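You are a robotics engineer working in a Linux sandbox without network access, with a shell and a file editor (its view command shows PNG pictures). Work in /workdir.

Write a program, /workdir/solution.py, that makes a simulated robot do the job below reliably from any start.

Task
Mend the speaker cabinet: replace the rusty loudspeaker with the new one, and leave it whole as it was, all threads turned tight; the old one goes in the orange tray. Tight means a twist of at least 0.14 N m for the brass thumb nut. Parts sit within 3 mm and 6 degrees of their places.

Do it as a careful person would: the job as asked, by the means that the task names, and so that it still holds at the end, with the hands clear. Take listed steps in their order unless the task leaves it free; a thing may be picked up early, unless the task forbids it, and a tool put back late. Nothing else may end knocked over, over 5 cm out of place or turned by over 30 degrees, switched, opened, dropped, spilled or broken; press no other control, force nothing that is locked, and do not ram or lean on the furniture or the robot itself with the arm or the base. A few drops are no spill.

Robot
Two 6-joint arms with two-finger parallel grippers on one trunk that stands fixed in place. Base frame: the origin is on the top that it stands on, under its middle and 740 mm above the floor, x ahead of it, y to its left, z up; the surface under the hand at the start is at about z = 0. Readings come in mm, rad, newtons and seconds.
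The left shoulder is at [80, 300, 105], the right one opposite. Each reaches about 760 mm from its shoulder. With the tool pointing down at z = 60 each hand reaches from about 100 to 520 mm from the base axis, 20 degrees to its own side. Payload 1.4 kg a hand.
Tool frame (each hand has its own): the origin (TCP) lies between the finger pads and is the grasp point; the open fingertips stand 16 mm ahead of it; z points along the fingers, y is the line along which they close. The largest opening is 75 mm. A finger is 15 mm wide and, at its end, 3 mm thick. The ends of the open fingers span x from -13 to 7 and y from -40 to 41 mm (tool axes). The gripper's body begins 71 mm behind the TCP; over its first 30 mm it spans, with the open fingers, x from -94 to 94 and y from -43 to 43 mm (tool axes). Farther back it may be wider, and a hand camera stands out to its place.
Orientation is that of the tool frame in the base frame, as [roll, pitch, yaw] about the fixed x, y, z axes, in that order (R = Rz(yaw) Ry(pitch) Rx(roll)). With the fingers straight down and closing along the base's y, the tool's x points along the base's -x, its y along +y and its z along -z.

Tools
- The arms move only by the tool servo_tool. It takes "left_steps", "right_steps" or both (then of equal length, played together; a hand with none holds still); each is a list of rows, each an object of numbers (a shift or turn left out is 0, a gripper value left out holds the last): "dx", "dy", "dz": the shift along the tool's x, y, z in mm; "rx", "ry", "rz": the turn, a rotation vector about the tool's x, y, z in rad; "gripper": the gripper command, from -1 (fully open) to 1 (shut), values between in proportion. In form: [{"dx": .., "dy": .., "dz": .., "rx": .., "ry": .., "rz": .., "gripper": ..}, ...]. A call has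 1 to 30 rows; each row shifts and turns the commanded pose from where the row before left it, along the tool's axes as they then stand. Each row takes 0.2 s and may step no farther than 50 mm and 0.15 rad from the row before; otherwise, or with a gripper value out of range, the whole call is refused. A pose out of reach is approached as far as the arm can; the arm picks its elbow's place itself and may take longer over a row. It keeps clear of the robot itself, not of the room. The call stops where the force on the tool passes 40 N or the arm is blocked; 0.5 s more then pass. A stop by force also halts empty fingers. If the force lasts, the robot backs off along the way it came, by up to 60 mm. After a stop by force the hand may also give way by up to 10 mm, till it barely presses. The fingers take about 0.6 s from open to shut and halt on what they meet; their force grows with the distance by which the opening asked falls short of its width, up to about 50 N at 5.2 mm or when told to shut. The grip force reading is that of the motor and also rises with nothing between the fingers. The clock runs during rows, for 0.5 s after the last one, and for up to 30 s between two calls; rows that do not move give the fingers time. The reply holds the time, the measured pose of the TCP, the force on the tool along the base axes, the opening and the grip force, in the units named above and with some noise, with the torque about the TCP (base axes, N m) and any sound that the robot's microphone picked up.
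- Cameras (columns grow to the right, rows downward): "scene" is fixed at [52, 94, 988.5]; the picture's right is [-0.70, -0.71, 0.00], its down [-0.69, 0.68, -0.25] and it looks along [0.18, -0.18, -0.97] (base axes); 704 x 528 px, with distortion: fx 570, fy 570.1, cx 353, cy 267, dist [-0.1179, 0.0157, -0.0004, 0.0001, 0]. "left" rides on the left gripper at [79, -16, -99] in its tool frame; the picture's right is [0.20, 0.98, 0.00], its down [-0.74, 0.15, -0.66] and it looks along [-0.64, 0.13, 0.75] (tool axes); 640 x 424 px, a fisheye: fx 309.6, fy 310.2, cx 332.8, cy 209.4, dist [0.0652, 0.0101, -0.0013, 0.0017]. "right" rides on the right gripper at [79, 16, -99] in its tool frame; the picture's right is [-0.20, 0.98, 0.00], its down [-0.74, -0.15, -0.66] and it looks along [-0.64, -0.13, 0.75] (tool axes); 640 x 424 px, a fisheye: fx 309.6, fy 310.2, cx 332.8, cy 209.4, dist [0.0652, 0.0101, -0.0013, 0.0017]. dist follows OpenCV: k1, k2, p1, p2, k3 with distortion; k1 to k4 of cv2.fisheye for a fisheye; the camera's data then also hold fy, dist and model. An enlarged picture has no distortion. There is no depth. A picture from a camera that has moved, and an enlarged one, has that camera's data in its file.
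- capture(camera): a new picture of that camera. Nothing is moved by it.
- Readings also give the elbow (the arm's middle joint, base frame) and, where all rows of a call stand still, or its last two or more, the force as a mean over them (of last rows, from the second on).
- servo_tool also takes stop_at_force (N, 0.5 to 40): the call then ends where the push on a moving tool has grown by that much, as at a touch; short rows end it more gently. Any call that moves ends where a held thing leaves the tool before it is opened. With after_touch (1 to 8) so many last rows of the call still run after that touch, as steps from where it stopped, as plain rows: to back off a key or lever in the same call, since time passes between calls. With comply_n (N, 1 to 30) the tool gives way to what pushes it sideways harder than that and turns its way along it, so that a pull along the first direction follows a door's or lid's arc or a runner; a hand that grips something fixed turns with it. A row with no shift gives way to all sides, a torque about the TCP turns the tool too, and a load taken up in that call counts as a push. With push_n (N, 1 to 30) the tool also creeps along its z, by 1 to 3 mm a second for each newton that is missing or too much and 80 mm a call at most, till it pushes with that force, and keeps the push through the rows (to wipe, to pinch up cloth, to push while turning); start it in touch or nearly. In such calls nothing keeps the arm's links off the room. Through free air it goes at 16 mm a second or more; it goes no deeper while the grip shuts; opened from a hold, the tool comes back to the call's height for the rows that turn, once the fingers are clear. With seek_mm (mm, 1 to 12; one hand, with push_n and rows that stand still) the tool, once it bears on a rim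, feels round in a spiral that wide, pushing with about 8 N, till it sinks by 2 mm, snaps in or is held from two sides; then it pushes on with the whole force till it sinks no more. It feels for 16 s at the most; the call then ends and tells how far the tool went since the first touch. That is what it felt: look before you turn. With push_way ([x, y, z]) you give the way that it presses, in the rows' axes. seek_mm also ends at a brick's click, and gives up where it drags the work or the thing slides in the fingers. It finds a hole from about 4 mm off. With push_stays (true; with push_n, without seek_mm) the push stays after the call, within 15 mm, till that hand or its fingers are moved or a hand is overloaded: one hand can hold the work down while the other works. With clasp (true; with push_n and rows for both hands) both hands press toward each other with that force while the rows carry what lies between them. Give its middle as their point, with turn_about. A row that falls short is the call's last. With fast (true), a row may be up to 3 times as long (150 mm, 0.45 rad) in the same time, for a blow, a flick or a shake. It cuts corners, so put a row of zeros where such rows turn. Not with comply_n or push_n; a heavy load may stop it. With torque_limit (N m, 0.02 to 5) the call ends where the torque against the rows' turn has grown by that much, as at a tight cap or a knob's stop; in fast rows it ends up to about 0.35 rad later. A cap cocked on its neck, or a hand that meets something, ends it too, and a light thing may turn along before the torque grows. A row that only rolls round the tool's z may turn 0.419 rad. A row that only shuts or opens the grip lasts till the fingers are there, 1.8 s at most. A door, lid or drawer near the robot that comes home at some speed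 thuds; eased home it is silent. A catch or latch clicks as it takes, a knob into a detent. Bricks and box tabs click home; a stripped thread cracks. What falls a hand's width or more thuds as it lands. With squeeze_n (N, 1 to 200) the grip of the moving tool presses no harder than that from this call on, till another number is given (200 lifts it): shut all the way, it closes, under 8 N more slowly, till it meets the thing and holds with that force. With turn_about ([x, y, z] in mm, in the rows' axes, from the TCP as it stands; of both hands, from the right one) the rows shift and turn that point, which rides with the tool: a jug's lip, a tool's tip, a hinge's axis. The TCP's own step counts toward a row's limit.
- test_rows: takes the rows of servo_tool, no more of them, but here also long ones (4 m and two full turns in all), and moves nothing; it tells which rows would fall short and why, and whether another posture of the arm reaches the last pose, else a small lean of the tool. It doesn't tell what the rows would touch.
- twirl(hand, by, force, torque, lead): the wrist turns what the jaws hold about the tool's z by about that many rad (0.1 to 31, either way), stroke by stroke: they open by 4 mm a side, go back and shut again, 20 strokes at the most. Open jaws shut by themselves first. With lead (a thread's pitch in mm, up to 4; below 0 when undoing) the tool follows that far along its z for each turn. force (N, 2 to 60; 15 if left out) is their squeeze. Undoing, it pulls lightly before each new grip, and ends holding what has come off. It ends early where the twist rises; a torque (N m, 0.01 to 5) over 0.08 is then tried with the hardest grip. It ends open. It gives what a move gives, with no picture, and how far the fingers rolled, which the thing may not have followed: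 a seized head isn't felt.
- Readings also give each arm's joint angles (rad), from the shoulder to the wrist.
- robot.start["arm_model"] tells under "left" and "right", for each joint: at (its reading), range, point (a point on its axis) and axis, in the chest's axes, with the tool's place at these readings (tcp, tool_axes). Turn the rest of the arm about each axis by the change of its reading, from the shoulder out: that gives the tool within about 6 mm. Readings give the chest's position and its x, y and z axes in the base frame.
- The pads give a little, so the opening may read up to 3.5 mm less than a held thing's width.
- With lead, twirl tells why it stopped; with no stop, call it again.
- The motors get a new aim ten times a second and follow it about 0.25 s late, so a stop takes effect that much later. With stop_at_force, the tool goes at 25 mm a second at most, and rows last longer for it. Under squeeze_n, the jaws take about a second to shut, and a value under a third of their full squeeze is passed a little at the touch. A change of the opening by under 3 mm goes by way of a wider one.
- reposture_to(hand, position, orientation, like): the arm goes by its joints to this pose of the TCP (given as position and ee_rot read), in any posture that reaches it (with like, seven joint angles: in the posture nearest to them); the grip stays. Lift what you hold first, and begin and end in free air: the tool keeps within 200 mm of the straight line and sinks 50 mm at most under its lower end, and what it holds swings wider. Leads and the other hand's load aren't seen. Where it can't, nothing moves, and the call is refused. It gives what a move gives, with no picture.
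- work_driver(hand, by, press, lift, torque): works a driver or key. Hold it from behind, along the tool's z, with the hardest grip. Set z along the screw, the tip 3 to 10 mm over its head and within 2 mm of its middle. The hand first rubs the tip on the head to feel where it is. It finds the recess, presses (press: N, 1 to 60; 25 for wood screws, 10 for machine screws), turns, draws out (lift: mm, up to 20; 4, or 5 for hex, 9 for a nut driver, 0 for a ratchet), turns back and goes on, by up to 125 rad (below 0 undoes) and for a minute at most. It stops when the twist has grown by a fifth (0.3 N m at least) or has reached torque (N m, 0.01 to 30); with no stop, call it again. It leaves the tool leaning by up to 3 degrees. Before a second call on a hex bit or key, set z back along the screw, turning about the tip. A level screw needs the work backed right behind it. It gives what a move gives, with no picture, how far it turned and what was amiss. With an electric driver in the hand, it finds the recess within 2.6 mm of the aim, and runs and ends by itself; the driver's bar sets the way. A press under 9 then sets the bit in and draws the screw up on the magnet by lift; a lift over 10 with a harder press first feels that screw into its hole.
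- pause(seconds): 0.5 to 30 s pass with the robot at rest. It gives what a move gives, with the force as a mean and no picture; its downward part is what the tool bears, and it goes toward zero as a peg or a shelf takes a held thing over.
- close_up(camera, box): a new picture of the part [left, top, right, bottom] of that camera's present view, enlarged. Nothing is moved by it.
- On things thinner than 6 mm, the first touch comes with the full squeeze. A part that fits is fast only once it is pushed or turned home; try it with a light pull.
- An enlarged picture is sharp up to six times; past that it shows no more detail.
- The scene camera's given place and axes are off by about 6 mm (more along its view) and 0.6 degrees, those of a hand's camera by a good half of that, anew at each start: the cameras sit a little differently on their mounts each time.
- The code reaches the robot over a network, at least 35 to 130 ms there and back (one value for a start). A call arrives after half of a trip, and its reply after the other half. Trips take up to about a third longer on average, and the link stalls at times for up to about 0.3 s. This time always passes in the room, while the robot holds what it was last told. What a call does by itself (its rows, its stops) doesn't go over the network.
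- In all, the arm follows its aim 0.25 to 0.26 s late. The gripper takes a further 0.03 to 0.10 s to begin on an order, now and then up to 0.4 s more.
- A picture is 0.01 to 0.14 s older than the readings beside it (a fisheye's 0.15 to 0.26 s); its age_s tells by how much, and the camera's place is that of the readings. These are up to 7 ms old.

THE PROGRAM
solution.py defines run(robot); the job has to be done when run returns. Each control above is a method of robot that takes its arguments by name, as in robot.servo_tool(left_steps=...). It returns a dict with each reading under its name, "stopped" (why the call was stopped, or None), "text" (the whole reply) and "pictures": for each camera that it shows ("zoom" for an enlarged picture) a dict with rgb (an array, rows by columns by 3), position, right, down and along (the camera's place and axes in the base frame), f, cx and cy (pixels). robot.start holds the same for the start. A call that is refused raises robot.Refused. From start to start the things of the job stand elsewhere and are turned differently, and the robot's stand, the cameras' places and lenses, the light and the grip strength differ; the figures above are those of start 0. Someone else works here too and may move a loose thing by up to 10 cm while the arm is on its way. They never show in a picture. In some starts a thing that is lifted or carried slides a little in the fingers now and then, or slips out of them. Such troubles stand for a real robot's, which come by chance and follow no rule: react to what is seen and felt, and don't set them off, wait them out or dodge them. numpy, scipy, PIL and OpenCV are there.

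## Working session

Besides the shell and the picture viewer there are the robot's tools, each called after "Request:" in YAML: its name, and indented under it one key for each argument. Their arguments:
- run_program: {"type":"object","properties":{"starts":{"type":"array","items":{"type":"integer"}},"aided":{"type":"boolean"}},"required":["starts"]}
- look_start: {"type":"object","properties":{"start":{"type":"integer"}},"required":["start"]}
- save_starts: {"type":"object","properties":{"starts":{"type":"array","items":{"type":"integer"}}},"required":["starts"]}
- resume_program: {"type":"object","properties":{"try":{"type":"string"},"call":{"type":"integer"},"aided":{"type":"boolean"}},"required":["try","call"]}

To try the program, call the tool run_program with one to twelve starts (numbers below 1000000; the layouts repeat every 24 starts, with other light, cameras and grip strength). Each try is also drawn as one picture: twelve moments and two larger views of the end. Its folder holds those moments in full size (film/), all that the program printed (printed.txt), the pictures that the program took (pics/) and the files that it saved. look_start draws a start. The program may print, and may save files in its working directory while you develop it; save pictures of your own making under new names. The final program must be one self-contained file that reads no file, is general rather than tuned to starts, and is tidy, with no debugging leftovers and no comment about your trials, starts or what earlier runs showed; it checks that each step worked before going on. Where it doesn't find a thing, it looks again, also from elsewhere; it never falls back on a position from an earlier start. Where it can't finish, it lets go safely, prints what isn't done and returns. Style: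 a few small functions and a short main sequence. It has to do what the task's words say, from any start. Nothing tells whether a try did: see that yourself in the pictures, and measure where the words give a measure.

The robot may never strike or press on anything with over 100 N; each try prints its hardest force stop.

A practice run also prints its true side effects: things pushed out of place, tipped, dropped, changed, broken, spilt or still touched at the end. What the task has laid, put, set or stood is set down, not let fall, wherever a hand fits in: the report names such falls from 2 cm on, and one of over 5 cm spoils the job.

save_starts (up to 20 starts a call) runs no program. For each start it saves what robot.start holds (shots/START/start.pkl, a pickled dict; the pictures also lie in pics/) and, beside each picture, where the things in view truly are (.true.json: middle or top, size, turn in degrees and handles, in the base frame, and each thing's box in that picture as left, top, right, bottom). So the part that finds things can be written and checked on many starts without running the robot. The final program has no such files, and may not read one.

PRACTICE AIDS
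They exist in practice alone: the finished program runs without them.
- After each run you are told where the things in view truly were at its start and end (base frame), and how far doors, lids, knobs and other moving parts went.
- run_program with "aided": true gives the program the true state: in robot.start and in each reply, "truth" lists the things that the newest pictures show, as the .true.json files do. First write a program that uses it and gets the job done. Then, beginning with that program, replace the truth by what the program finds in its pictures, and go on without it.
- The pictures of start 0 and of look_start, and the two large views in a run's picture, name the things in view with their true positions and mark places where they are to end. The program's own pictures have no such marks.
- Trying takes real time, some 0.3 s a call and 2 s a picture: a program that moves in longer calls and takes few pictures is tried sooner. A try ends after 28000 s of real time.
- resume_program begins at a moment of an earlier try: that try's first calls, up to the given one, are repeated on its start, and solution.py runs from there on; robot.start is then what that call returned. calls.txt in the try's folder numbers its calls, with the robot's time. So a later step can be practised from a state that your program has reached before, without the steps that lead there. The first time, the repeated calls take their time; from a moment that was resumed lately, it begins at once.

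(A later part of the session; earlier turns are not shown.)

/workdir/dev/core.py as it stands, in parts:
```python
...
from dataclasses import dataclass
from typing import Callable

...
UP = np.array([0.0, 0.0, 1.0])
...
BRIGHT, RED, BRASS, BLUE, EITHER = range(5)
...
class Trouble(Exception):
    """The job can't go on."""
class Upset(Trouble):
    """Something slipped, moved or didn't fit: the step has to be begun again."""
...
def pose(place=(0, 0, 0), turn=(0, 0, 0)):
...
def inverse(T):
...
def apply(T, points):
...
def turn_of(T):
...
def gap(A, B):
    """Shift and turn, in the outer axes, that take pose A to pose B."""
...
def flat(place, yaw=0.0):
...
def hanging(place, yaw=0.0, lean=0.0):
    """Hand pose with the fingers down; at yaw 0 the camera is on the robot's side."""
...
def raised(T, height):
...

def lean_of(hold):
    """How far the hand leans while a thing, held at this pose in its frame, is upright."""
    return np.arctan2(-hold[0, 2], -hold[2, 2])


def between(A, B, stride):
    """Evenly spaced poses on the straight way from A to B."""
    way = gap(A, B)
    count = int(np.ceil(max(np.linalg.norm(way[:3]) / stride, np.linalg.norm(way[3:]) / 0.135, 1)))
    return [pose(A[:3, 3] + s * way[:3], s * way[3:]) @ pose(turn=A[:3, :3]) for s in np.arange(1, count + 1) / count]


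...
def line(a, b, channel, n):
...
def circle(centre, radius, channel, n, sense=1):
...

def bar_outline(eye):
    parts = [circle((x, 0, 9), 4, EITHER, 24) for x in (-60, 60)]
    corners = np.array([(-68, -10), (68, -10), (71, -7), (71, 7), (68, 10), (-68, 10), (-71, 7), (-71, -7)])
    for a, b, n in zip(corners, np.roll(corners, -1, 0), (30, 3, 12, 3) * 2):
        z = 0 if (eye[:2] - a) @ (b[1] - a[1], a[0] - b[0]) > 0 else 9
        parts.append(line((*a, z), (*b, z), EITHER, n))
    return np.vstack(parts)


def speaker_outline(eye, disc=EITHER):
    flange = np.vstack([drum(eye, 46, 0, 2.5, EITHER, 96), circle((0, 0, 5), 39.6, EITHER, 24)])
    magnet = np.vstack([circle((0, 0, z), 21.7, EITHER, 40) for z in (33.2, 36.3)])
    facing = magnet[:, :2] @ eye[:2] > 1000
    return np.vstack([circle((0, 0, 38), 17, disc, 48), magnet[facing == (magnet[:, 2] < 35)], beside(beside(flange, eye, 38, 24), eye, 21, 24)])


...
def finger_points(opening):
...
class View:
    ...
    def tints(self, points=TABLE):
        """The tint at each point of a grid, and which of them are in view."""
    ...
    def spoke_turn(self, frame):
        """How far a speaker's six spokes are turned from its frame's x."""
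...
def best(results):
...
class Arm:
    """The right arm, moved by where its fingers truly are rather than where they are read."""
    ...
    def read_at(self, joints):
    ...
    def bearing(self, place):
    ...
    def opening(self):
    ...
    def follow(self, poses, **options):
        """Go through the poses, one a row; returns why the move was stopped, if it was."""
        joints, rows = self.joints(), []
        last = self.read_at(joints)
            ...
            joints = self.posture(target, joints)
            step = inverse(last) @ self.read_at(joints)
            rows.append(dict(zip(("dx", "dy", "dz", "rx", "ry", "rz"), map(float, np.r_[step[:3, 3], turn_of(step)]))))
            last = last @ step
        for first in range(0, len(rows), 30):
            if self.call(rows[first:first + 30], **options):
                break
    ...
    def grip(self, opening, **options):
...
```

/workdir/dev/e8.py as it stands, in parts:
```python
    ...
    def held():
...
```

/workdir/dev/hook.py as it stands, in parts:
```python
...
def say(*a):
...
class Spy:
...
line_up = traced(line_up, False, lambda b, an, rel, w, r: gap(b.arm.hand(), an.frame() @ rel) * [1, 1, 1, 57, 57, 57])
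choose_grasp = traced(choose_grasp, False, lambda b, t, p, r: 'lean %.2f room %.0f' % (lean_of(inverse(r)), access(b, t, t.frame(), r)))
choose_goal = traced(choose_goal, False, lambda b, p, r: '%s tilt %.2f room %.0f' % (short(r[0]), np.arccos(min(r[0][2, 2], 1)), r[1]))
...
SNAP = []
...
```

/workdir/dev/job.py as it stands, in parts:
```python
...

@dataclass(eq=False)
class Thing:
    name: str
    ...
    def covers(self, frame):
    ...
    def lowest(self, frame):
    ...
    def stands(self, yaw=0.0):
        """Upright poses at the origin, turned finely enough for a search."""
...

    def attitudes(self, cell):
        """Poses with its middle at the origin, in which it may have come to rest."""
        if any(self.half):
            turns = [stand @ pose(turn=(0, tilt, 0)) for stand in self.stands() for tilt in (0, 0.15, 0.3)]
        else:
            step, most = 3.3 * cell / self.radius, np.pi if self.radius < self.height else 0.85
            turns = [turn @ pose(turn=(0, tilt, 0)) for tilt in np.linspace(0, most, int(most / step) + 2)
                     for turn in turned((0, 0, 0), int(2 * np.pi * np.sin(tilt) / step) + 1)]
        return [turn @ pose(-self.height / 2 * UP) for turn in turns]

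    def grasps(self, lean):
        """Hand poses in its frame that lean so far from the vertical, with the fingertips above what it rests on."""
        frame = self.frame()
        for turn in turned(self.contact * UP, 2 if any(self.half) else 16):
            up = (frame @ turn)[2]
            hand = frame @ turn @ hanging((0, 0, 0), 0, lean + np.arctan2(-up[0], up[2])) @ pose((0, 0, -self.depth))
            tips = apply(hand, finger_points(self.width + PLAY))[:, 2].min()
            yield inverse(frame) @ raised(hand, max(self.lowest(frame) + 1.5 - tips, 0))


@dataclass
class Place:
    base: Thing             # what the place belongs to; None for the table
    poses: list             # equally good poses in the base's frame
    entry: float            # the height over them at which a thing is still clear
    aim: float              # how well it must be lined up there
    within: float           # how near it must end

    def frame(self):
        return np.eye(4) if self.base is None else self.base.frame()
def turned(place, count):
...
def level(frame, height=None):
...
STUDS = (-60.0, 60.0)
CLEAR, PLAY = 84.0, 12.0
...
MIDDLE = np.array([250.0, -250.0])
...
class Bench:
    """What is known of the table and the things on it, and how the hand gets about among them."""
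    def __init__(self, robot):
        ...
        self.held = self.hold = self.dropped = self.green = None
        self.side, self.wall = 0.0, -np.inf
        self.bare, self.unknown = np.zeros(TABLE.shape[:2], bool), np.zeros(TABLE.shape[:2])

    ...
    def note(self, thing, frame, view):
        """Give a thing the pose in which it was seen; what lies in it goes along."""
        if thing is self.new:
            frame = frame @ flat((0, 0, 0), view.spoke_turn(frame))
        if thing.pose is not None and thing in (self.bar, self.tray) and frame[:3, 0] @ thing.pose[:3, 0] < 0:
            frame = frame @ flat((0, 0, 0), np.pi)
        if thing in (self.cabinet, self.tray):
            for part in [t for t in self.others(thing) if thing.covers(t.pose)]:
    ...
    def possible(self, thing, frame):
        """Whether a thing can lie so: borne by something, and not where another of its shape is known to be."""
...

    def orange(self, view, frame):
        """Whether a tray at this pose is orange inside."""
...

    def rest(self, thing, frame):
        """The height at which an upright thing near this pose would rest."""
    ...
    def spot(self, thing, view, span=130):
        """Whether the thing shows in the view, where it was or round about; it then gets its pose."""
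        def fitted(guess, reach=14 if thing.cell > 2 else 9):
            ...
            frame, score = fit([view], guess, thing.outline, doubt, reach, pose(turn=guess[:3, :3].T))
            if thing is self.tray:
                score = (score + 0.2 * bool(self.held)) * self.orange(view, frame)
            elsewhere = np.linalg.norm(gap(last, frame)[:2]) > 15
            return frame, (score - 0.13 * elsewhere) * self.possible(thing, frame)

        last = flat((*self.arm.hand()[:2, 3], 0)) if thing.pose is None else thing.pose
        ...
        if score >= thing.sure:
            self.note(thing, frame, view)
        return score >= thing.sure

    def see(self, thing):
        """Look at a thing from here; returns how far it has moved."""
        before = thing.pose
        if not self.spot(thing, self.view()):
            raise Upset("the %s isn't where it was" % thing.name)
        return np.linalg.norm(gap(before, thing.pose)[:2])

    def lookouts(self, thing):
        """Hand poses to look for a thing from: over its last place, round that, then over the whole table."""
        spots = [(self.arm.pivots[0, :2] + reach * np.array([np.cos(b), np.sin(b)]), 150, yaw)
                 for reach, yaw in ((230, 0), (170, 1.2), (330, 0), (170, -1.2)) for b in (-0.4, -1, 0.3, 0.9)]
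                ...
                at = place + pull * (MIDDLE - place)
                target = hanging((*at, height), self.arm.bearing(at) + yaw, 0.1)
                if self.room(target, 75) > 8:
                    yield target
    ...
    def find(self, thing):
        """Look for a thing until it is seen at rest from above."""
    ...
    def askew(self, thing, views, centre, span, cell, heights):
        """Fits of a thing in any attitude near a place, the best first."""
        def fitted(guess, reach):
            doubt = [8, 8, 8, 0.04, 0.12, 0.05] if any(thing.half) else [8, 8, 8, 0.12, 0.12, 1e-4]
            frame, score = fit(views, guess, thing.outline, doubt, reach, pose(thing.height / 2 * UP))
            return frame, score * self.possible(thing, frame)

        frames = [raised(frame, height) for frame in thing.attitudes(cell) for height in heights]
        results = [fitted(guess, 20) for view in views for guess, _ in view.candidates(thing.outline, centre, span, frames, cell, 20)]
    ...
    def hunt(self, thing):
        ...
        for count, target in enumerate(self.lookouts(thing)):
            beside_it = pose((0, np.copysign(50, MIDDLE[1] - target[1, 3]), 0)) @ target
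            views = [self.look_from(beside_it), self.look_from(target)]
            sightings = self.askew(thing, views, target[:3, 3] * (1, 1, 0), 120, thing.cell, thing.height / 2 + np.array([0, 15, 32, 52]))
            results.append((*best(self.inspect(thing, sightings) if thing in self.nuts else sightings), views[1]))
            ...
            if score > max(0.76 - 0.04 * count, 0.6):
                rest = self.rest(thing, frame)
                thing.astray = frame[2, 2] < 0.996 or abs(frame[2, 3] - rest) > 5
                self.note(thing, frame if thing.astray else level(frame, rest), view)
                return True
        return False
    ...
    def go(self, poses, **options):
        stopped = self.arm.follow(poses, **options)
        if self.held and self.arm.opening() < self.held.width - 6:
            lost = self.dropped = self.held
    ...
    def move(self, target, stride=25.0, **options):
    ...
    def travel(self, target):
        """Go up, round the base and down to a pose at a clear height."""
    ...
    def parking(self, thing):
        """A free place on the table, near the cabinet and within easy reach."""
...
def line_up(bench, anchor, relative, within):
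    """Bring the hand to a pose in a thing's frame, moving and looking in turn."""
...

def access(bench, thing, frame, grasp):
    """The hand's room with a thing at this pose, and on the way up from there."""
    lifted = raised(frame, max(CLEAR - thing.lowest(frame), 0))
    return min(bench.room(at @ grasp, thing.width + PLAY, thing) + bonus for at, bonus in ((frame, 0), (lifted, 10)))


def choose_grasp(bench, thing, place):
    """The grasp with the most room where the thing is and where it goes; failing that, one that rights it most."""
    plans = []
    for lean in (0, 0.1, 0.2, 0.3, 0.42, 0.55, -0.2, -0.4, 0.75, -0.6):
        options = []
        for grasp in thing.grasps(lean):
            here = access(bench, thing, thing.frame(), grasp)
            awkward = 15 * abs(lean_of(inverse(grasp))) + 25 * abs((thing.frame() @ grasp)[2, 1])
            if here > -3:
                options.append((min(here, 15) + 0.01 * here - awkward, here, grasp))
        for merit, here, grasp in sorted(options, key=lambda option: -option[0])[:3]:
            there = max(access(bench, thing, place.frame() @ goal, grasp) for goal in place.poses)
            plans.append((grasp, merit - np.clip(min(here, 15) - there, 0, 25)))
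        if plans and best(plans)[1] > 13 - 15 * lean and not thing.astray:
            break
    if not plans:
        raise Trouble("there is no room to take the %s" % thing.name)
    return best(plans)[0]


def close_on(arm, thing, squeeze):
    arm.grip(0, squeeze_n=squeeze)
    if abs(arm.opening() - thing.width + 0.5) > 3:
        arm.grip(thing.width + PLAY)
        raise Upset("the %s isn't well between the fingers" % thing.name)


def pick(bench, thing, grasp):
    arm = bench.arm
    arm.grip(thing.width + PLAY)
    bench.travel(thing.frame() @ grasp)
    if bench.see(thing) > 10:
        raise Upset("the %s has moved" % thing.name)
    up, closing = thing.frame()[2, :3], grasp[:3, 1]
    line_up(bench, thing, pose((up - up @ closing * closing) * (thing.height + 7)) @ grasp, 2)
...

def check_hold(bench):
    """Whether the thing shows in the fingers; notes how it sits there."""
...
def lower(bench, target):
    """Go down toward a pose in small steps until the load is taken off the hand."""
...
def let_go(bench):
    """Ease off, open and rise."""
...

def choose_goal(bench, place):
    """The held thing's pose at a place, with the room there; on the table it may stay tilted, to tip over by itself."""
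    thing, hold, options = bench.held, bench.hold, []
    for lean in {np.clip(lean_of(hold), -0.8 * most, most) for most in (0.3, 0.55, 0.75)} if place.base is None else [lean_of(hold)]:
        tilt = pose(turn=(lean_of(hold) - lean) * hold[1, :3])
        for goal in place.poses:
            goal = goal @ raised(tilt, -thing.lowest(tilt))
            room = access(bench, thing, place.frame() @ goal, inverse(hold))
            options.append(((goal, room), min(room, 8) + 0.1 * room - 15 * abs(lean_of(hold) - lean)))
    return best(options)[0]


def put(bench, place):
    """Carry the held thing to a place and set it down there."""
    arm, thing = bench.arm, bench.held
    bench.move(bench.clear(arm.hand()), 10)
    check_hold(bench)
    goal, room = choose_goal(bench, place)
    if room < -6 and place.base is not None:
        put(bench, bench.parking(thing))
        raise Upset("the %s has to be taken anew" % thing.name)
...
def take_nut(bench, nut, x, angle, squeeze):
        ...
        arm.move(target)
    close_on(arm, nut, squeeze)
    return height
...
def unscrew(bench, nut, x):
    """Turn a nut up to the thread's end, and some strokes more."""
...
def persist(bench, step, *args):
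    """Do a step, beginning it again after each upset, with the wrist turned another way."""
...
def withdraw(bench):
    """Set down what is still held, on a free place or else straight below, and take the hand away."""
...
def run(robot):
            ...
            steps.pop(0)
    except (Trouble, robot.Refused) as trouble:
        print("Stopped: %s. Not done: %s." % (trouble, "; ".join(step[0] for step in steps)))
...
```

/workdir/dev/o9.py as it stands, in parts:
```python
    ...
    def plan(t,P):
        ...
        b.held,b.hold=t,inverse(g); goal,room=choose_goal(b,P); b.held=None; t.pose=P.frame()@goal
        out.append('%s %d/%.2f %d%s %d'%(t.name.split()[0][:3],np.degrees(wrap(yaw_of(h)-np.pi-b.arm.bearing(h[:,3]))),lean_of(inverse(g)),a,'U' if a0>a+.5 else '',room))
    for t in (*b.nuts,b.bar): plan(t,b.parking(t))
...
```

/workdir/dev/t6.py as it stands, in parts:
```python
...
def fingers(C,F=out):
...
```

```bash
cd /workdir/dev; cp core.py core_v4.py; cp job.py job_v4.py; python3 - <<'E'
def rep(s,old,new):
    assert s.count(old)==1,(s.count(old),old); return s.replace(old,new)
def cut(s,a,b,new):
    i=s.index(a); j=s.index(b,i); return s[:i]+new+s[j:]
s=open('core.py').read()
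s=rep(s,'''            step = inverse(last) @ self.read_at(joints)
''','''            step, last = inverse(last) @ self.read_at(joints), self.read_at(joints)
''')
s=rep(s,'''            last = last @ step
''','')
s=cut(s,'def bar_outline','def speaker_outline','''def bar_outline(eye):
    faces = {0: eye[2] < 0, 9: eye[2] > 9}
    parts = [circle((x, 0, z), 4, EITHER, 24) for x in (-60, 60) for z in faces if faces[z] and abs(eye[2]) > 0.3 * np.linalg.norm(eye)]
    corners = np.array([(-68, -10), (68, -10), (71, -7), (71, 7), (68, 10), (-68, 10), (-71, 7), (-71, -7)])
    for a, b, n in zip(corners, np.roll(corners, -1, 0), (30, 3, 12, 3) * 2):
        facing = (eye[:2] - a) @ (b[1] - a[1], a[0] - b[0]) > 0
        parts += [line((*a, z), (*b, z), EITHER, n) for z in faces if faces[z] != facing]
    return np.vstack(parts)


''')
s=cut(s,'def lean_of','def between','''def skew(grasp):
    """How far a grasp, in a thing's frame, is from one straight down on its middle."""
    return np.arccos(np.clip(-grasp[2, 2], -1, 1)) + max(abs(grasp[0, 3]) - 10, 0) / 40


def way_out(hand):
    """The way up between the fingers."""
    way = UP - hand[2, 1] * hand[:3, 1]
    return way / np.linalg.norm(way)


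''')
open('core.py','w').write(s)

s=open('job.py').read()
s=cut(s,'    def attitudes','@dataclass\nclass Place','''    def attitudes(self, cell):
        """Poses with its middle at the origin, in which it may have come to rest."""
        if any(self.half):
            tilts = [(0, 0, 0), (0, 0.15, 0), (0, 0.3, 0), (np.pi / 2, 0, 0)]
            turns = [stand @ pose(turn=tilt) for stand in self.stands() for tilt in tilts]
        else:
            step, most = 3.3 * cell / self.radius, np.pi if self.radius < self.height else 0.85
            turns = [turn @ pose(turn=(0, tilt, 0)) for tilt in np.linspace(0, most, int(most / step) + 2)
                     for turn in turned((0, 0, 0), int(2 * np.pi * np.sin(tilt) / step) + 1)]
        return [turn @ pose(-self.height / 2 * UP) for turn in turns]

    def across(self, grasp):
        return self.height if abs(grasp[2, 1]) > 0.7 else self.width

    def grasps(self, lean):
        """Hand poses in its frame that lean so far from the vertical, with the fingertips above what it rests on."""
        frame = self.frame()
        sides = [(turn, self.depth) for turn in turned(self.contact * UP, 2 if any(self.half) else 16)]
        faces = [(pose(self.height / 2 * UP, (turn, 0, 0)), 11.5) for turn in (-np.pi / 2, np.pi / 2) if self.height < self.width < 30]
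        for (pinch, depth), x in product(sides + faces, set(np.linspace(-0.7, 0.7, 5) * self.half[0])):
            up = (frame @ pinch)[2]
            if abs(up[1]) < 0.72:
                grasp = pose((x, 0, 0)) @ pinch @ hanging((0, 0, 0), 0, lean + np.arctan2(-up[0], up[2])) @ pose((0, 0, -depth))
                tips = apply(frame @ grasp, finger_points(self.across(grasp) + PLAY))[:, 2].min()
                rise = np.clip(self.lowest(frame) + 1.5 - tips, 0, 3)
                yield inverse(frame) @ pose(rise * way_out(frame @ grasp)) @ frame @ grasp


''')
s=rep(s,'''        self.side, self.wall = 0.0, -np.inf
''','''        self.side, self.wall, self.gripped, self.failed = 0.0, -np.inf, 0.0, []
''')
s=rep(s,'''            frame = frame @ flat((0, 0, 0), view.spoke_turn(frame))
''','''            frame = frame @ flat((0, 0, 0), view.spoke_turn(frame))
        if thing is self.bar and frame[2, 2] < 0:
            frame = frame @ pose(thing.height * UP, (np.pi, 0, 0))
''')
s=cut(s,'    def orange','    def rest(','''    def coloured(self, thing, frame, view):
        """Whether the tray would be orange at this pose, or a stray bar brass."""
        if thing is not self.tray and not (thing is self.bar and thing.astray):
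            return True
        tint, shown = view.tints(apply(frame, thing.outline(100 * UP)[None, :, :3] * (0.85, 0.75, 0.5)))
        over_red, over_blue = (tint[shown] - self.green).T
        right = over_red < -0.52 if thing is self.tray else (over_red + 0.35 * over_blue > -0.25) & (over_blue > 0.1)
        return right.sum() > 0.5 * len(right)

''')
s=rep(s,'''            if thing is self.tray:
                score = (score + 0.2 * bool(self.held)) * self.orange(view, frame)
            elsewhere = np.linalg.norm(gap(last, frame)[:2]) > 15
            return frame, (score - 0.13 * elsewhere) * self.possible(thing, frame)
''','''            elsewhere, hidden = np.linalg.norm(gap(last, frame)[:2]) > 15, thing is self.tray and self.held is not None
            return frame, (score - 0.13 * elsewhere + 0.2 * hidden) * self.possible(thing, frame) * self.coloured(thing, frame, view)
''')
s=cut(s,'    def see(','    def lookouts','''    def see(self, thing):
        """Look at a thing from here; returns how far it has moved. A stray one may be hidden by what it lies among."""
        before, view = thing.pose, self.view()
        if thing.astray and self.cabinet.covers(before):
            self.spot(self.cabinet, view, 0)
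        if not (self.spot(thing, view) or thing.astray):
            raise Upset("the %s isn't where it was" % thing.name)
        return np.linalg.norm(gap(before, thing.pose)[:2])

''')
s=rep(s,"target = hanging((*at, height), self.arm.bearing(at) + yaw, 0.1)\n","target = hanging((*at, height), self.arm.bearing(at) + yaw, 0.1) @ pose((35 * thing.astray, 0, 0))\n")
s=rep(s,"[8, 8, 8, 0.04, 0.12, 0.05] if any","[8, 8, 8, 0.2, 0.12, 0.05] if any")
s=rep(s,'''            return frame, score * self.possible(thing, frame)

        frames''','''            return frame, score * self.possible(thing, frame) * any(self.coloured(thing, frame, view) for view in views)

        frames''')
s=rep(s,"beside_it = pose((0, np.copysign(50, MIDDLE[1] - target[1, 3]), 0)) @ target","beside_it = pose((*np.copysign((30, 45), MIDDLE - target[:2, 3]), 0)) @ target")
s=rep(s,"sightings = self.askew(thing, views, target[:3, 3] * (1, 1, 0), 120, thing.cell, thing.height / 2 + np.array([0, 15, 32, 52]))",
"centre, heights = apply(target, (-35, 0, 0)) * (1, 1, 0), thing.height / 2 + np.array([0, 15, 32, 52])\n            sightings = self.askew(thing, views, centre, 120, thing.cell, heights)")
s=rep(s,'''                rest = self.rest(thing, frame)
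                thing.astray = frame[2, 2] < 0.996 or abs(frame[2, 3] - rest) > 5
                self.note(thing, frame if thing.astray else level(frame, rest), view)
''','''                self.note(thing, frame, view)
                rest = level(thing.pose, self.rest(thing, thing.pose))
                if thing.pose[2, 2] > 0.996 and abs(gap(rest, thing.pose)[2]) < 5:
                    thing.pose, thing.astray = rest, False
''')
s=rep(s,"self.arm.opening() < self.held.width - 6:","self.arm.opening() < 0.65 * self.gripped:")
s=cut(s,'def access','def check_hold','''def access(bench, thing, frame, grasp):
    """The hand's room with a thing at this pose, and on the way up from there."""
    lifted = raised(frame, max(CLEAR - thing.lowest(frame), 0))
    return min(bench.room(at @ grasp, thing.across(grasp) + PLAY, thing) + bonus for at, bonus in ((frame, 0), (lifted, 10)))


def choose_grasp(bench, thing, place):
    """The grasp with the most room where the thing is and where it goes; failing that, one that rights it most."""
    plans = []
    for lean in (0, 0.1, 0.2, 0.3, 0.42, 0.55, -0.2, -0.4, 0.75, -0.6):
        options = []
        for grasp in thing.grasps(lean):
            hand, here = thing.frame() @ grasp, access(bench, thing, thing.frame(), grasp)
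            failures = sum(abs(gap(hand, tried) / np.repeat((15, 0.3), 3)).max() < 1 for tried in bench.failed)
            merit = min(here, 15) + 0.01 * here + 2 * min(here - 5, 0) - 15 * skew(grasp) - 25 * abs(hand[2, 1]) - 6 * failures
            if here > -4:
                options.append((merit, here, grasp))
        for merit, here, grasp in sorted(options, key=lambda option: -option[0])[:3]:
            there = max(access(bench, thing, place.frame() @ goal, grasp) for goal in place.poses)
            plans.append((grasp, merit - np.clip(min(here, 15) - there, 0, 25)))
        if plans and best(plans)[1] > 13 - 15 * lean and not thing.astray:
            break
    if not plans:
        raise Trouble("there is no room to take the %s" % thing.name)
    return best(plans)[0]


def close_on(arm, thing, width, squeeze):
    arm.grip(0, squeeze_n=squeeze)
    if abs(arm.opening() - width + 0.5) > 3:
        arm.grip(width + PLAY)
        raise Upset("the %s isn't well between the fingers" % thing.name)


def pick(bench, thing, grasp):
    arm = bench.arm
    arm.grip(thing.across(grasp) + PLAY)
    bench.travel(thing.frame() @ grasp)
    if bench.see(thing) > 10:
        raise Upset("the %s has moved" % thing.name)
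    bench.failed.append(thing.frame() @ grasp)
    way = way_out(thing.frame() @ grasp) @ thing.frame()[:3, :3]
    line_up(bench, thing, pose(way * (thing.height + 7 + 8 * thing.astray)) @ grasp, 2)
    line_up(bench, thing, grasp, 1)
    hold = inverse(arm.hand()) @ thing.frame()
    close_on(arm, thing, thing.across(grasp), 45)
    bench.held, bench.gripped = thing, arm.opening()
    bench.hold = pose((0, inverse(grasp)[1, 3] - hold[1, 3], 0)) @ hold
    start, inside = arm.hand(), bench.cabinet.covers(thing.pose)
    seated = inverse(bench.cabinet.pose) @ start
    for rise in (9, 27):
        stuck = bench.move(raised(start, rise), 3, stop_at_force=16)
        if inside:
            bench.spot(bench.cabinet, bench.view(), 0)
        if stuck or gap(bench.cabinet.pose @ seated, arm.hand())[2] < rise - (5.5 if thing in bench.nuts else 9.5):
            lower(bench, start)
            let_go(bench)
            raise Upset("the %s doesn't come up" % thing.name)
    bench.failed.pop()


''')
s=rep(s,'''    arm.grip(thing.width + PLAY)
    arm.move(raised(arm.hand(), thing.height + 10), 8)
''','''    arm.grip(bench.gripped + PLAY)
    arm.move(pose(way_out(arm.hand()) * (thing.height + 10 + 8 * thing.astray)) @ arm.hand(), 8)
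''')
s=cut(s,'def choose_goal','def put(','''def choose_goal(bench, place):
    """The held thing's pose at a place, with the room there; on the table it may stay tilted, to tip over by itself."""
    thing, grasp, options = bench.held, inverse(bench.hold), []
    x, y, z = grasp[2, :3]
    for most in (0.3, 0.55, 0.75, None) if place.base is None else [None]:
        tilt = np.eye(4)
        if most:
            lean, roll = np.clip((np.arctan2(-x, -z) * (abs(y) < 0.9), np.arcsin(y)), -0.8 * most, (most, 0.8 * most))
            up = grasp[:3, :3] @ (-np.sin(lean) * np.cos(roll), np.sin(roll), -np.cos(lean) * np.cos(roll))
            tilt = pose(turn=np.cross(up, UP) / np.sinc(np.arccos(min(up[2], 1)) / np.pi))
        elif place.base is None:
            continue
        for goal in place.poses:
            goal = goal @ raised(tilt, -thing.lowest(tilt))
            room = access(bench, thing, place.frame() @ goal, grasp)
            options.append(((goal, room), min(room, 8) + 0.1 * room - 15 * np.linalg.norm(turn_of(tilt))))
    return best(options)[0]


''')
s=rep(s,'''    for most in (0.3, 0.55, 0.75, None) if place.base is None else [None]:
        tilt = np.eye(4)
        if most:
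            lean, roll = np.clip((np.arctan2(-x, -z) * (abs(y) < 0.9), np.arcsin(y)), -0.8 * most, (most, 0.8 * most))
            up = grasp[:3, :3] @ (-np.sin(lean) * np.cos(roll), np.sin(roll), -np.cos(lean) * np.cos(roll))
            tilt = pose(turn=np.cross(up, UP) / np.sinc(np.arccos(min(up[2], 1)) / np.pi))
        elif place.base is None:
            continue
''','''    for most in (0.3, 0.55, 0.75) if place.base is None else [np.inf]:
        lean, roll = np.clip((np.arctan2(-x, -z) * (abs(y) < 0.9), np.arcsin(y)), -0.8 * most, (most, 0.8 * most))
        up = grasp[:3, :3] @ (-np.sin(lean) * np.cos(roll), np.sin(roll), -np.cos(lean) * np.cos(roll))
        tilt = pose(turn=np.cross(up, UP) / np.sinc(np.arccos(min(up[2], 1)) / np.pi))
''')
s=rep(s,"    if room < -6 and place.base is not None:","    if place.base is not None and (room < -6 or skew(inverse(bench.hold)) > 0.62):")
s=rep(s,"    close_on(arm, nut, squeeze)","    close_on(arm, nut, nut.width, squeeze)")
s=rep(s,"except (Trouble, robot.Refused) as trouble:","except Exception as trouble:")
open('job.py','w').write(s)
s=open('core.py').read()
s=rep(s,"from typing import Callable","from itertools import product\nfrom typing import Callable")
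open('core.py','w').write(s)
s=open('hook.py').read()
s=rep(s,"'lean %.2f room %.0f' % (lean_of(inverse(r)),","'skew %.2f hand z %s y %s room %.0f' % (skew(r), (t.frame() @ r)[:3, 2], (t.frame() @ r)[:3, 1],")
open('hook.py','w').write(s)
E
grep -n "lean_of\|thing.width\|held.width\|\.depth" job.py drop.py; sed -i 's/lean_of(inverse(g))/skew(g)/' o9.py; timeout 100 python3 o9.py | head -8
```

```text
job.py:68:        sides = [(turn, self.depth) for turn in turned(self.contact * UP, 2 if any(self.half) else 16)]
job.py:199:            rise, tilt = (0.1 if thing in self.nuts else 1.0, 0.004) if thing.width else (2.5, 0.02)
job.py:209:            for height in {rest, 0.0, FLOOR if thing.width else 0.0}:
job.py:260:        if not (thing.width and self.hunt(thing)):
job.py:490:    view, axes = bench.close_up(thing, hand @ bench.hold), inverse(bench.hold) @ pose((0, 0, thing.depth))
drop.py:9:        rows[k]['gripper'] = float(np.clip(1 - (b.held.width + 20) / 37.5, -1, 1)); say('DROP', b.held.name, 'at row', k)
7 thu 6/0.00 13 24 | thu -7/0.00 13 24 | cla -66/0.00 13 23 | rus -66/0.00 23 24 | new 62/0.00 23 23 | cla -38/0.00 23 13 | thu 13/0.00 24 13 | thu 2/0.00 24 13 3
5 thu -1/0.00 13 21 | thu -5/0.00 13 22 | cla -58/0.00 13 24 | rus -58/0.00 23 24 | new 65/0.00 22 23 | cla -32/0.00 24 13 | thu -64/0.00 19 13 | thu -33/0.00 22 13 4
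22 thu 9/0.00 13 19 | thu -4/0.00 13 23 | cla 92/0.00 12 23 | rus 92/0.00 22 24 | new 93/0.00 22 17 | cla 47/0.00 23 12 | thu -6/0.00 19 13 | thu -56/0.00 23 13 3
2 thu 12/0.00 13 24 | thu 3/0.00 13 24 | cla -80/0.00 13 24 | rus -80/0.00 22 24 | new 90/0.00 22 22 | cla 14/0.00 24 13 | thu 25/0.00 24 13 | thu -9/0.00 24 13 3
18 thu 6/0.00 13 21 | thu 3/0.00 13 19 | cla 60/0.00 13 22 | rus 60/0.00 23 24 | new -15/0.00 24 23 | cla 0/0.00 22 13 | thu 42/0.00 21 13 | thu 56/0.00 19 13 3
17 thu -6/0.00 13 23 | thu -3/0.00 13 24 | cla -83/0.00 13 24 | rus -83/0.00 22 24 | new 31/0.00 23 18 | cla -18/0.00 24 13 | thu -48/0.00 23 13 | thu 12/0.00 24 13 3
12 thu -2/0.00 13 22 | thu 3/0.00 13 24 | cla -77/0.00 13 24 | rus -77/0.00 22 24 | new 29/0.00 24 18 | cla 13/0.00 24 13 | thu -33/0.00 22 13 | thu -8/0.00 24 13 3
10 thu -1/0.00 13 22 | thu 1/0.00 13 24 | cla -78/0.00 13 24 | rus -78/0.00 22 24 | new 67/0.00 22 18 | cla -28/0.00 24 13 | thu -51/0.00 22 13 | thu 16/0.00 24 13 3Traceback (most recent call last):
  File "/workdir/dev/o9.py", line 22, in <module>
    print(s,' | '.join(out),round(time.time()-t0),flush=True)
    ~~~~~^^^^^^^^^^^^^^^^^^^^^^^^^^^^^^^^^^^^^^^^^^^^^^^^^^^^
BrokenPipeError: [Errno 32] Broken pipe
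Exception ignored on flushing sys.stdout:
BrokenPipeError: [Errno 32] Broken pipe
```

```bash
cd /workdir/dev; sed -i 's|max(abs(grasp\[0, 3\]) - 10, 0) / 40|max(abs(grasp[0, 3]) - 10, 0) / 20|' core.py; cat > toss.py <<'E'

# ================================================================ DEV ONLY: things tossed on purpose
RNG = np.random.default_rng(int(time.time() * 1e3) % 100000 + __import__('os').getpid())
_call = Arm.call
def truth(b, thing):
    b.arm.robot.capture(camera='scene'); b.arm.robot.capture(camera='right')
    return [(t['centre'], np.round(apply(inverse(b.cabinet.pose), t['centre'])).tolist(), t['tilt']) for t in STATE['truth'] if thing.name in t['name']]
def call(self, rows, **o):
    b = STATE['bench']
    if STATE.get('drop') and b.held and sys._getframe(3).f_code.co_name == 'travel' and len(rows) < 30:
        STATE['drop'] = False; k = max(len(rows) - int(RNG.integers(1, 5)), 0); rows = [dict(r) for r in rows[:k + 1]]
        rows[k]['gripper'] = float(np.clip(1 - (b.held.width + 20) / 37.5, -1, 1))
        _call(self, rows + [{}], **o); _call(self, [{'gripper': 1.0}, {}, {}])
        say('FELL', b.held.name, truth(b, b.held)); return 'dropped'
    return _call(self, rows, **o)
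Arm.call = call
def take(bench, thing):
    if bench.held is not thing:
        bench.find(thing); pick(bench, thing, choose_grasp(bench, thing, bench.parking(thing)))
def print(*a): say('PRINT', *a)
def run(robot):
    try:
        spy = Spy(robot); bench = Bench(spy); cabinet = bench.cabinet; arm = bench.arm
        persist(bench, Bench.survey)
        for thing, x in [*zip(bench.nuts, STUDS), (bench.bar, None)]:
            try:
                if x: bench.find(thing); unscrew(bench, thing, x)
                for trial in range(TOSSES[x is None]):
                    persist(bench, take, thing)
                    at = apply(cabinet.pose, (RNG.uniform(-90, 90), RNG.uniform(-65, 65) * (1 if x else 1.6), 0))
                    STATE['drop'] = True; t0 = arm.reply['t']
                    try: bench.travel(hanging((*at[:2], 60), arm.bearing(at) + RNG.uniform(-1, 1) * (1 if x else 1.7)))
                    except Upset: pass
                    persist(bench, park, thing)
                    say('RESULT ok', thing.name, round(arm.reply['t'] - t0), truth(bench, thing))
            except Trouble as e:
                say('RESULT fail', thing.name, e, truth(bench, thing)); withdraw(bench)
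    except Exception: say(traceback.format_exc())
    finally:
        say('end fmax', STATE.get('fmax')); pickle.dump((LOG, SNAP), open('fits.pkl', 'wb'))
TOSSES = (2, 2)
E
./mk core.py job.py hook.py toss.py
```

```text
(no output)
```

Request:
run_program:
  starts: [48,49,50,52,55,58,61,63,66,68]
  aided: true

```text
start 48: the program crashed; ended at 0 s after 0 calls; force stops 0; side effects: none; picture: runs/028_start48/film.png
truly, at the start (base frame, mm): speaker cabinet middle [289.0, -101.0, 36.0], turned -78.0 degrees; new loudspeaker middle [229.0, -344.0, 19.0], turned 179.0 degrees; clamp bar middle [289.0, -101.0, 53.0], turned -78.0 degrees; brass thumb nut middle [277.0, -42.0, 64.0], turned -78.0 degrees; brass thumb nut middle [301.0, -160.0, 64.0], turned -78.0 degrees; rusty loudspeaker middle [289.0, -101.0, 30.0], turned -78.0 degrees; orange tray top [285.0, 97.0, 4.0], turned -90.0 degrees; purple coil middle [412.0, 300.0, 36.0], turned -80.0 degrees; fuse plug middle [348.0, 300.0, 23.0], turned -90.0 degrees; green coil middle [476.0, 300.0, 36.0], turned -65.0 degrees; black fluted knob middle [412.0, 230.0, 30.0], turned -90.0 degrees; voltage plug middle [348.0, 230.0, 23.0], turned -90.0 degrees; coil block middle [350.0, 265.0, 10.0], turned -90.0 degrees; yellow coil middle [476.0, 230.0, 36.0], turned -110.0 degrees; dial bulb middle [284.0, 300.0, 27.0], turned -90.0 degrees; dial bulb middle [284.0, 230.0, 27.0], turned -90.0 degrees
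truly, at the end (base frame, mm): speaker cabinet middle [289.0, -101.0, 36.0], turned -78.0 degrees; new loudspeaker middle [229.0, -344.0, 19.0], turned 179.0 degrees; clamp bar middle [289.0, -101.0, 53.0], turned -78.0 degrees; brass thumb nut middle [277.0, -42.0, 64.0], turned -78.0 degrees; brass thumb nut middle [301.0, -160.0, 64.0], turned -78.0 degrees; rusty loudspeaker middle [289.0, -101.0, 30.0], turned -78.0 degrees; orange tray top [285.0, 97.0, 4.0], turned -90.0 degrees; purple coil middle [412.0, 300.0, 36.0], turned -80.0 degrees; fuse plug middle [348.0, 300.0, 23.0], turned -90.0 degrees; green coil middle [476.0, 300.0, 36.0], turned -65.0 degrees; black fluted knob middle [412.0, 230.0, 30.0], turned -90.0 degrees; voltage plug middle [348.0, 230.0, 23.0], turned -90.0 degrees; coil block middle [350.0, 265.0, 10.0], turned -90.0 degrees; yellow coil middle [476.0, 230.0, 36.0], turned -110.0 degrees; dial bulb middle [284.0, 300.0, 27.0], turned -90.0 degrees; dial bulb middle [284.0, 230.0, 27.0], turned -90.0 degrees
Traceback (most recent call last):
  File "solution.py", line 1411, in run
    persist(bench, Bench.survey)
    ~~~~~~~^^^^^^^^^^^^^^^^^^^^^
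  File "solution.py", line 1371, in persist
    say('=====', step.__name__, *[short(x) for x in a]); SNAP.append((STATE.get('n', 0), step.__name__, snapshot(bench)))
    ~~~^^^^^^^^^^^^^^^^^^^^^^^^^^^^^^^^^^^^^^^^^^^^^^^^
  File "solution.py", line 1289, in say
    print('%6.1f %4d' % (r['t'], STATE.get('n', 0)), ' ' * DEPTH[0], *a, file=OUT, flush=True)
    ~~~~~^^^^^^^^^^^^^^^^^^^^^^^^^^^^^^^^^^^^^^^^^^^^^^^^^^^^^^^^^^^^^^^^^^^^^^^^^^^^^^^^^^^^^
TypeError: print() got an unexpected keyword argument 'file'

During handling of the above exception, another exception occurred:

Traceback (most recent call last):
  File "solution.py", line 1425, in run
    except Exception: say(traceback.format_exc())
                      ~~~^^^^^^^^^^^^^^^^^^^^^^^^
  File "solution.py", line 1289, in say
    print('%6.1f %4d' % (r['t'], STATE.get('n', 0)), ' ' * DEPTH[0], *a, file=OUT, flush=True)
    ~~~~~^^^^^^^^^^^^^^^^^^^^^^^^^^^^^^^^^^^^^^^^^^^^^^^^^^^^^^^^^^^^^^^^^^^^^^^^^^^^^^^^^^^^^
TypeError: print() got an unexpected keyword argument 'file'

During handling of the above exception, another exception occurred:

Traceback (most recent call last):
  File "solution.py", line 1427, in run
    say('end fmax', STATE.get('fmax')); pickle.dump((LOG, SNAP), open('fits.pkl', 'wb'))
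    ~~~^^^^^^^^^^^^^^^^^^^^^^^^^^^^^^^
  File "solution.py", line 1289, in say
    print('%6.1f %4d' % (r['t'], STATE.get('n', 0)), ' ' * DEPTH[0], *a, file=OUT, flush=True)
    ~~~~~^^^^^^^^^^^^^^^^^^^^^^^^^^^^^^^^^^^^^^^^^^^^^^^^^^^^^^^^^^^^^^^^^^^^^^^^^^^^^^^^^^^^^
TypeError: print() got an unexpected keyword argument 'file'

start 49: the program crashed; ended at 0 s after 0 calls; force stops 0; side effects: none; picture: runs/028_start49/film.png
truly, at the start (base frame, mm): speaker cabinet middle [323.0, -352.0, 36.0], turned -87.0 degrees; new loudspeaker middle [402.0, -574.0, 19.0], turned 57.0 degrees; clamp bar middle [323.0, -352.0, 53.0], turned -87.0 degrees; brass thumb nut middle [320.0, -292.0, 64.0], turned -87.0 degrees; brass thumb nut middle [326.0, -412.0, 64.0], turned -87.0 degrees; rusty loudspeaker middle [323.0, -352.0, 30.0], turned -87.0 degrees; orange tray top [285.0, -153.0, 4.0], turned -90.0 degrees; valve radio chassis middle [300.0, 270.0, 44.0], turned -90.0 degrees; valve chassis leaflet middle [634.0, 270.0, 133.0], turned -90.0 degrees; purple coil middle [412.0, 50.0, 36.0], turned -80.0 degrees; fuse plug middle [348.0, 50.0, 23.0], turned -90.0 degrees; green coil middle [476.0, 50.0, 36.0], turned -65.0 degrees; dial bulb middle [284.0, 50.0, 27.0], turned -90.0 degrees; coil block middle [350.0, 15.0, 10.0], turned -90.0 degrees; brown fluted knob middle [220.0, 50.0, 30.0], turned -90.0 degrees; black fluted knob middle [412.0, -20.0, 30.0], turned -90.0 degrees
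truly, at the end (base frame, mm): speaker cabinet middle [323.0, -352.0, 36.0], turned -87.0 degrees; new loudspeaker middle [402.0, -574.0, 19.0], turned 57.0 degrees; clamp bar middle [323.0, -352.0, 53.0], turned -87.0 degrees; brass thumb nut middle [320.0, -292.0, 64.0], turned -87.0 degrees; brass thumb nut middle [326.0, -412.0, 64.0], turned -87.0 degrees; rusty loudspeaker middle [323.0, -352.0, 30.0], turned -87.0 degrees; orange tray top [285.0, -153.0, 4.0], turned -90.0 degrees; valve radio chassis middle [300.0, 270.0, 44.0], turned -90.0 degrees; valve chassis leaflet middle [634.0, 270.0, 133.0], turned -90.0 degrees; purple coil middle [412.0, 50.0, 36.0], turned -80.0 degrees; fuse plug middle [348.0, 50.0, 23.0], turned -90.0 degrees; green coil middle [476.0, 50.0, 36.0], turned -65.0 degrees; dial bulb middle [284.0, 50.0, 27.0], turned -90.0 degrees; coil block middle [350.0, 15.0, 10.0], turned -90.0 degrees; brown fluted knob middle [220.0, 50.0, 30.0], turned -90.0 degrees; black fluted knob middle [412.0, -20.0, 30.0], turned -90.0 degrees
Traceback (most recent call last):
  File "solution.py", line 1411, in run
    persist(bench, Bench.survey)
    ~~~~~~~^^^^^^^^^^^^^^^^^^^^^
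  File "solution.py", line 1371, in persist
    say('=====', step.__name__, *[short(x) for x in a]); SNAP.append((STATE.get('n', 0), step.__name__, snapshot(bench)))
    ~~~^^^^^^^^^^^^^^^^^^^^^^^^^^^^^^^^^^^^^^^^^^^^^^^^
  File "solution.py", line 1289, in say
    print('%6.1f %4d' % (r['t'], STATE.get('n', 0)), ' ' * DEPTH[0], *a, file=OUT, flush=True)
    ~~~~~^^^^^^^^^^^^^^^^^^^^^^^^^^^^^^^^^^^^^^^^^^^^^^^^^^^^^^^^^^^^^^^^^^^^^^^^^^^^^^^^^^^^^
TypeError: print() got an unexpected keyword argument 'file'

During handling of the above exception, another exception occurred:

Traceback (most recent call last):
  File "solution.py", line 1425, in run
    except Exception: say(traceback.format_exc())
                      ~~~^^^^^^^^^^^^^^^^^^^^^^^^
  File "solution.py", line 1289, in say
    print('%6.1f %4d' % (r['t'], STATE.get('n', 0)), ' ' * DEPTH[0], *a, file=OUT, flush=True)
    ~~~~~^^^^^^^^^^^^^^^^^^^^^^^^^^^^^^^^^^^^^^^^^^^^^^^^^^^^^^^^^^^^^^^^^^^^^^^^^^^^^^^^^^^^^
TypeError: print() got an unexpected keyword argument 'file'

During handling of the above exception, another exception occurred:

Traceback (most recent call last):
  File "solution.py", line 1427, in run
    say('end fmax', STATE.get('fmax')); pickle.dump((LOG, SNAP), open('fits.pkl', 'wb'))
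    ~~~^^^^^^^^^^^^^^^^^^^^^^^^^^^^^^^
  File "solution.py", line 1289, in say
    print('%6.1f %4d' % (r['t'], STATE.get('n', 0)), ' ' * DEPTH[0], *a, file=OUT, flush=True)
    ~~~~~^^^^^^^^^^^^^^^^^^^^^^^^^^^^^^^^^^^^^^^^^^^^^^^^^^^^^^^^^^^^^^^^^^^^^^^^^^^^^^^^^^^^^
TypeError: print() got an unexpected keyword argument 'file'

start 50: the program crashed; ended at 0 s after 0 calls; force stops 0; side effects: none; picture: runs/028_start50/film.png
truly, at the start (base frame, mm): speaker cabinet middle [234.0, -351.0, 36.0], turned -97.0 degrees; new loudspeaker middle [207.0, -583.0, 19.0], turned -92.0 degrees; clamp bar middle [234.0, -351.0, 53.0], turned -97.0 degrees; brass thumb nut middle [241.0, -292.0, 64.0], turned -97.0 degrees; brass thumb nut middle [227.0, -411.0, 64.0], turned -97.0 degrees; rusty loudspeaker middle [234.0, -351.0, 30.0], turned -97.0 degrees; orange tray top [235.0, -153.0, 4.0], turned -90.0 degrees; loudspeaker leaflet middle [535.0, -303.0, 133.0], turned -89.0 degrees; valve radio chassis middle [250.0, 270.0, 44.0], turned -90.0 degrees; valve chassis leaflet middle [584.0, 270.0, 133.0], turned -90.0 degrees; orange tray middle [235.0, -153.0, 13.0], turned -90.0 degrees; green coil middle [426.0, 50.0, 36.0], turned -65.0 degrees; purple coil middle [362.0, 50.0, 36.0], turned -80.0 degrees; fuse plug middle [298.0, 50.0, 23.0], turned -90.0 degrees; yellow coil middle [426.0, -20.0, 36.0], turned -110.0 degrees; black fluted knob middle [362.0, -20.0, 30.0], turned -90.0 degrees
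truly, at the end (base frame, mm): speaker cabinet middle [234.0, -351.0, 36.0], turned -97.0 degrees; new loudspeaker middle [207.0, -583.0, 19.0], turned -92.0 degrees; clamp bar middle [234.0, -351.0, 53.0], turned -97.0 degrees; brass thumb nut middle [241.0, -292.0, 64.0], turned -97.0 degrees; brass thumb nut middle [227.0, -411.0, 64.0], turned -97.0 degrees; rusty loudspeaker middle [234.0, -351.0, 30.0], turned -97.0 degrees; orange tray top [235.0, -153.0, 4.0], turned -90.0 degrees; loudspeaker leaflet middle [535.0, -303.0, 133.0], turned -89.0 degrees; valve radio chassis middle [250.0, 270.0, 44.0], turned -90.0 degrees; valve chassis leaflet middle [584.0, 270.0, 133.0], turned -90.0 degrees; orange tray middle [235.0, -153.0, 13.0], turned -90.0 degrees; green coil middle [426.0, 50.0, 36.0], turned -65.0 degrees; purple coil middle [362.0, 50.0, 36.0], turned -80.0 degrees; fuse plug middle [298.0, 50.0, 23.0], turned -90.0 degrees; yellow coil middle [426.0, -20.0, 36.0], turned -110.0 degrees; black fluted knob middle [362.0, -20.0, 30.0], turned -90.0 degrees
Traceback (most recent call last):
  File "solution.py", line 1411, in run
    persist(bench, Bench.survey)
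    ~~~~~~~^^^^^^^^^^^^^^^^^^^^^
  File "solution.py", line 1371, in persist
    say('=====', step.__name__, *[short(x) for x in a]); SNAP.append((STATE.get('n', 0), step.__name__, snapshot(bench)))
    ~~~^^^^^^^^^^^^^^^^^^^^^^^^^^^^^^^^^^^^^^^^^^^^^^^^
  File "solution.py", line 1289, in say
    print('%6.1f %4d' % (r['t'], STATE.get('n', 0)), ' ' * DEPTH[0], *a, file=OUT, flush=True)
    ~~~~~^^^^^^^^^^^^^^^^^^^^^^^^^^^^^^^^^^^^^^^^^^^^^^^^^^^^^^^^^^^^^^^^^^^^^^^^^^^^^^^^^^^^^
TypeError: print() got an unexpected keyword argument 'file'

During handling of the above exception, another exception occurred:

Traceback (most recent call last):
  File "solution.py", line 1425, in run
    except Exception: say(traceback.format_exc())
                      ~~~^^^^^^^^^^^^^^^^^^^^^^^^
  File "solution.py", line 1289, in say
    print('%6.1f %4d' % (r['t'], STATE.get('n', 0)), ' ' * DEPTH[0], *a, file=OUT, flush=True)
    ~~~~~^^^^^^^^^^^^^^^^^^^^^^^^^^^^^^^^^^^^^^^^^^^^^^^^^^^^^^^^^^^^^^^^^^^^^^^^^^^^^^^^^^^^^
TypeError: print() got an unexpected keyword argument 'file'

During handling of the above exception, another exception occurred:

Traceback (most recent call last):
  File "solution.py", line 1427, in run
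    say('end fmax', STATE.get('fmax')); pickle.dump((LOG, SNAP), open('fits.pkl', 'wb'))
    ~~~^^^^^^^^^^^^^^^^^^^^^^^^^^^^^^^
  File "solution.py", line 1289, in say
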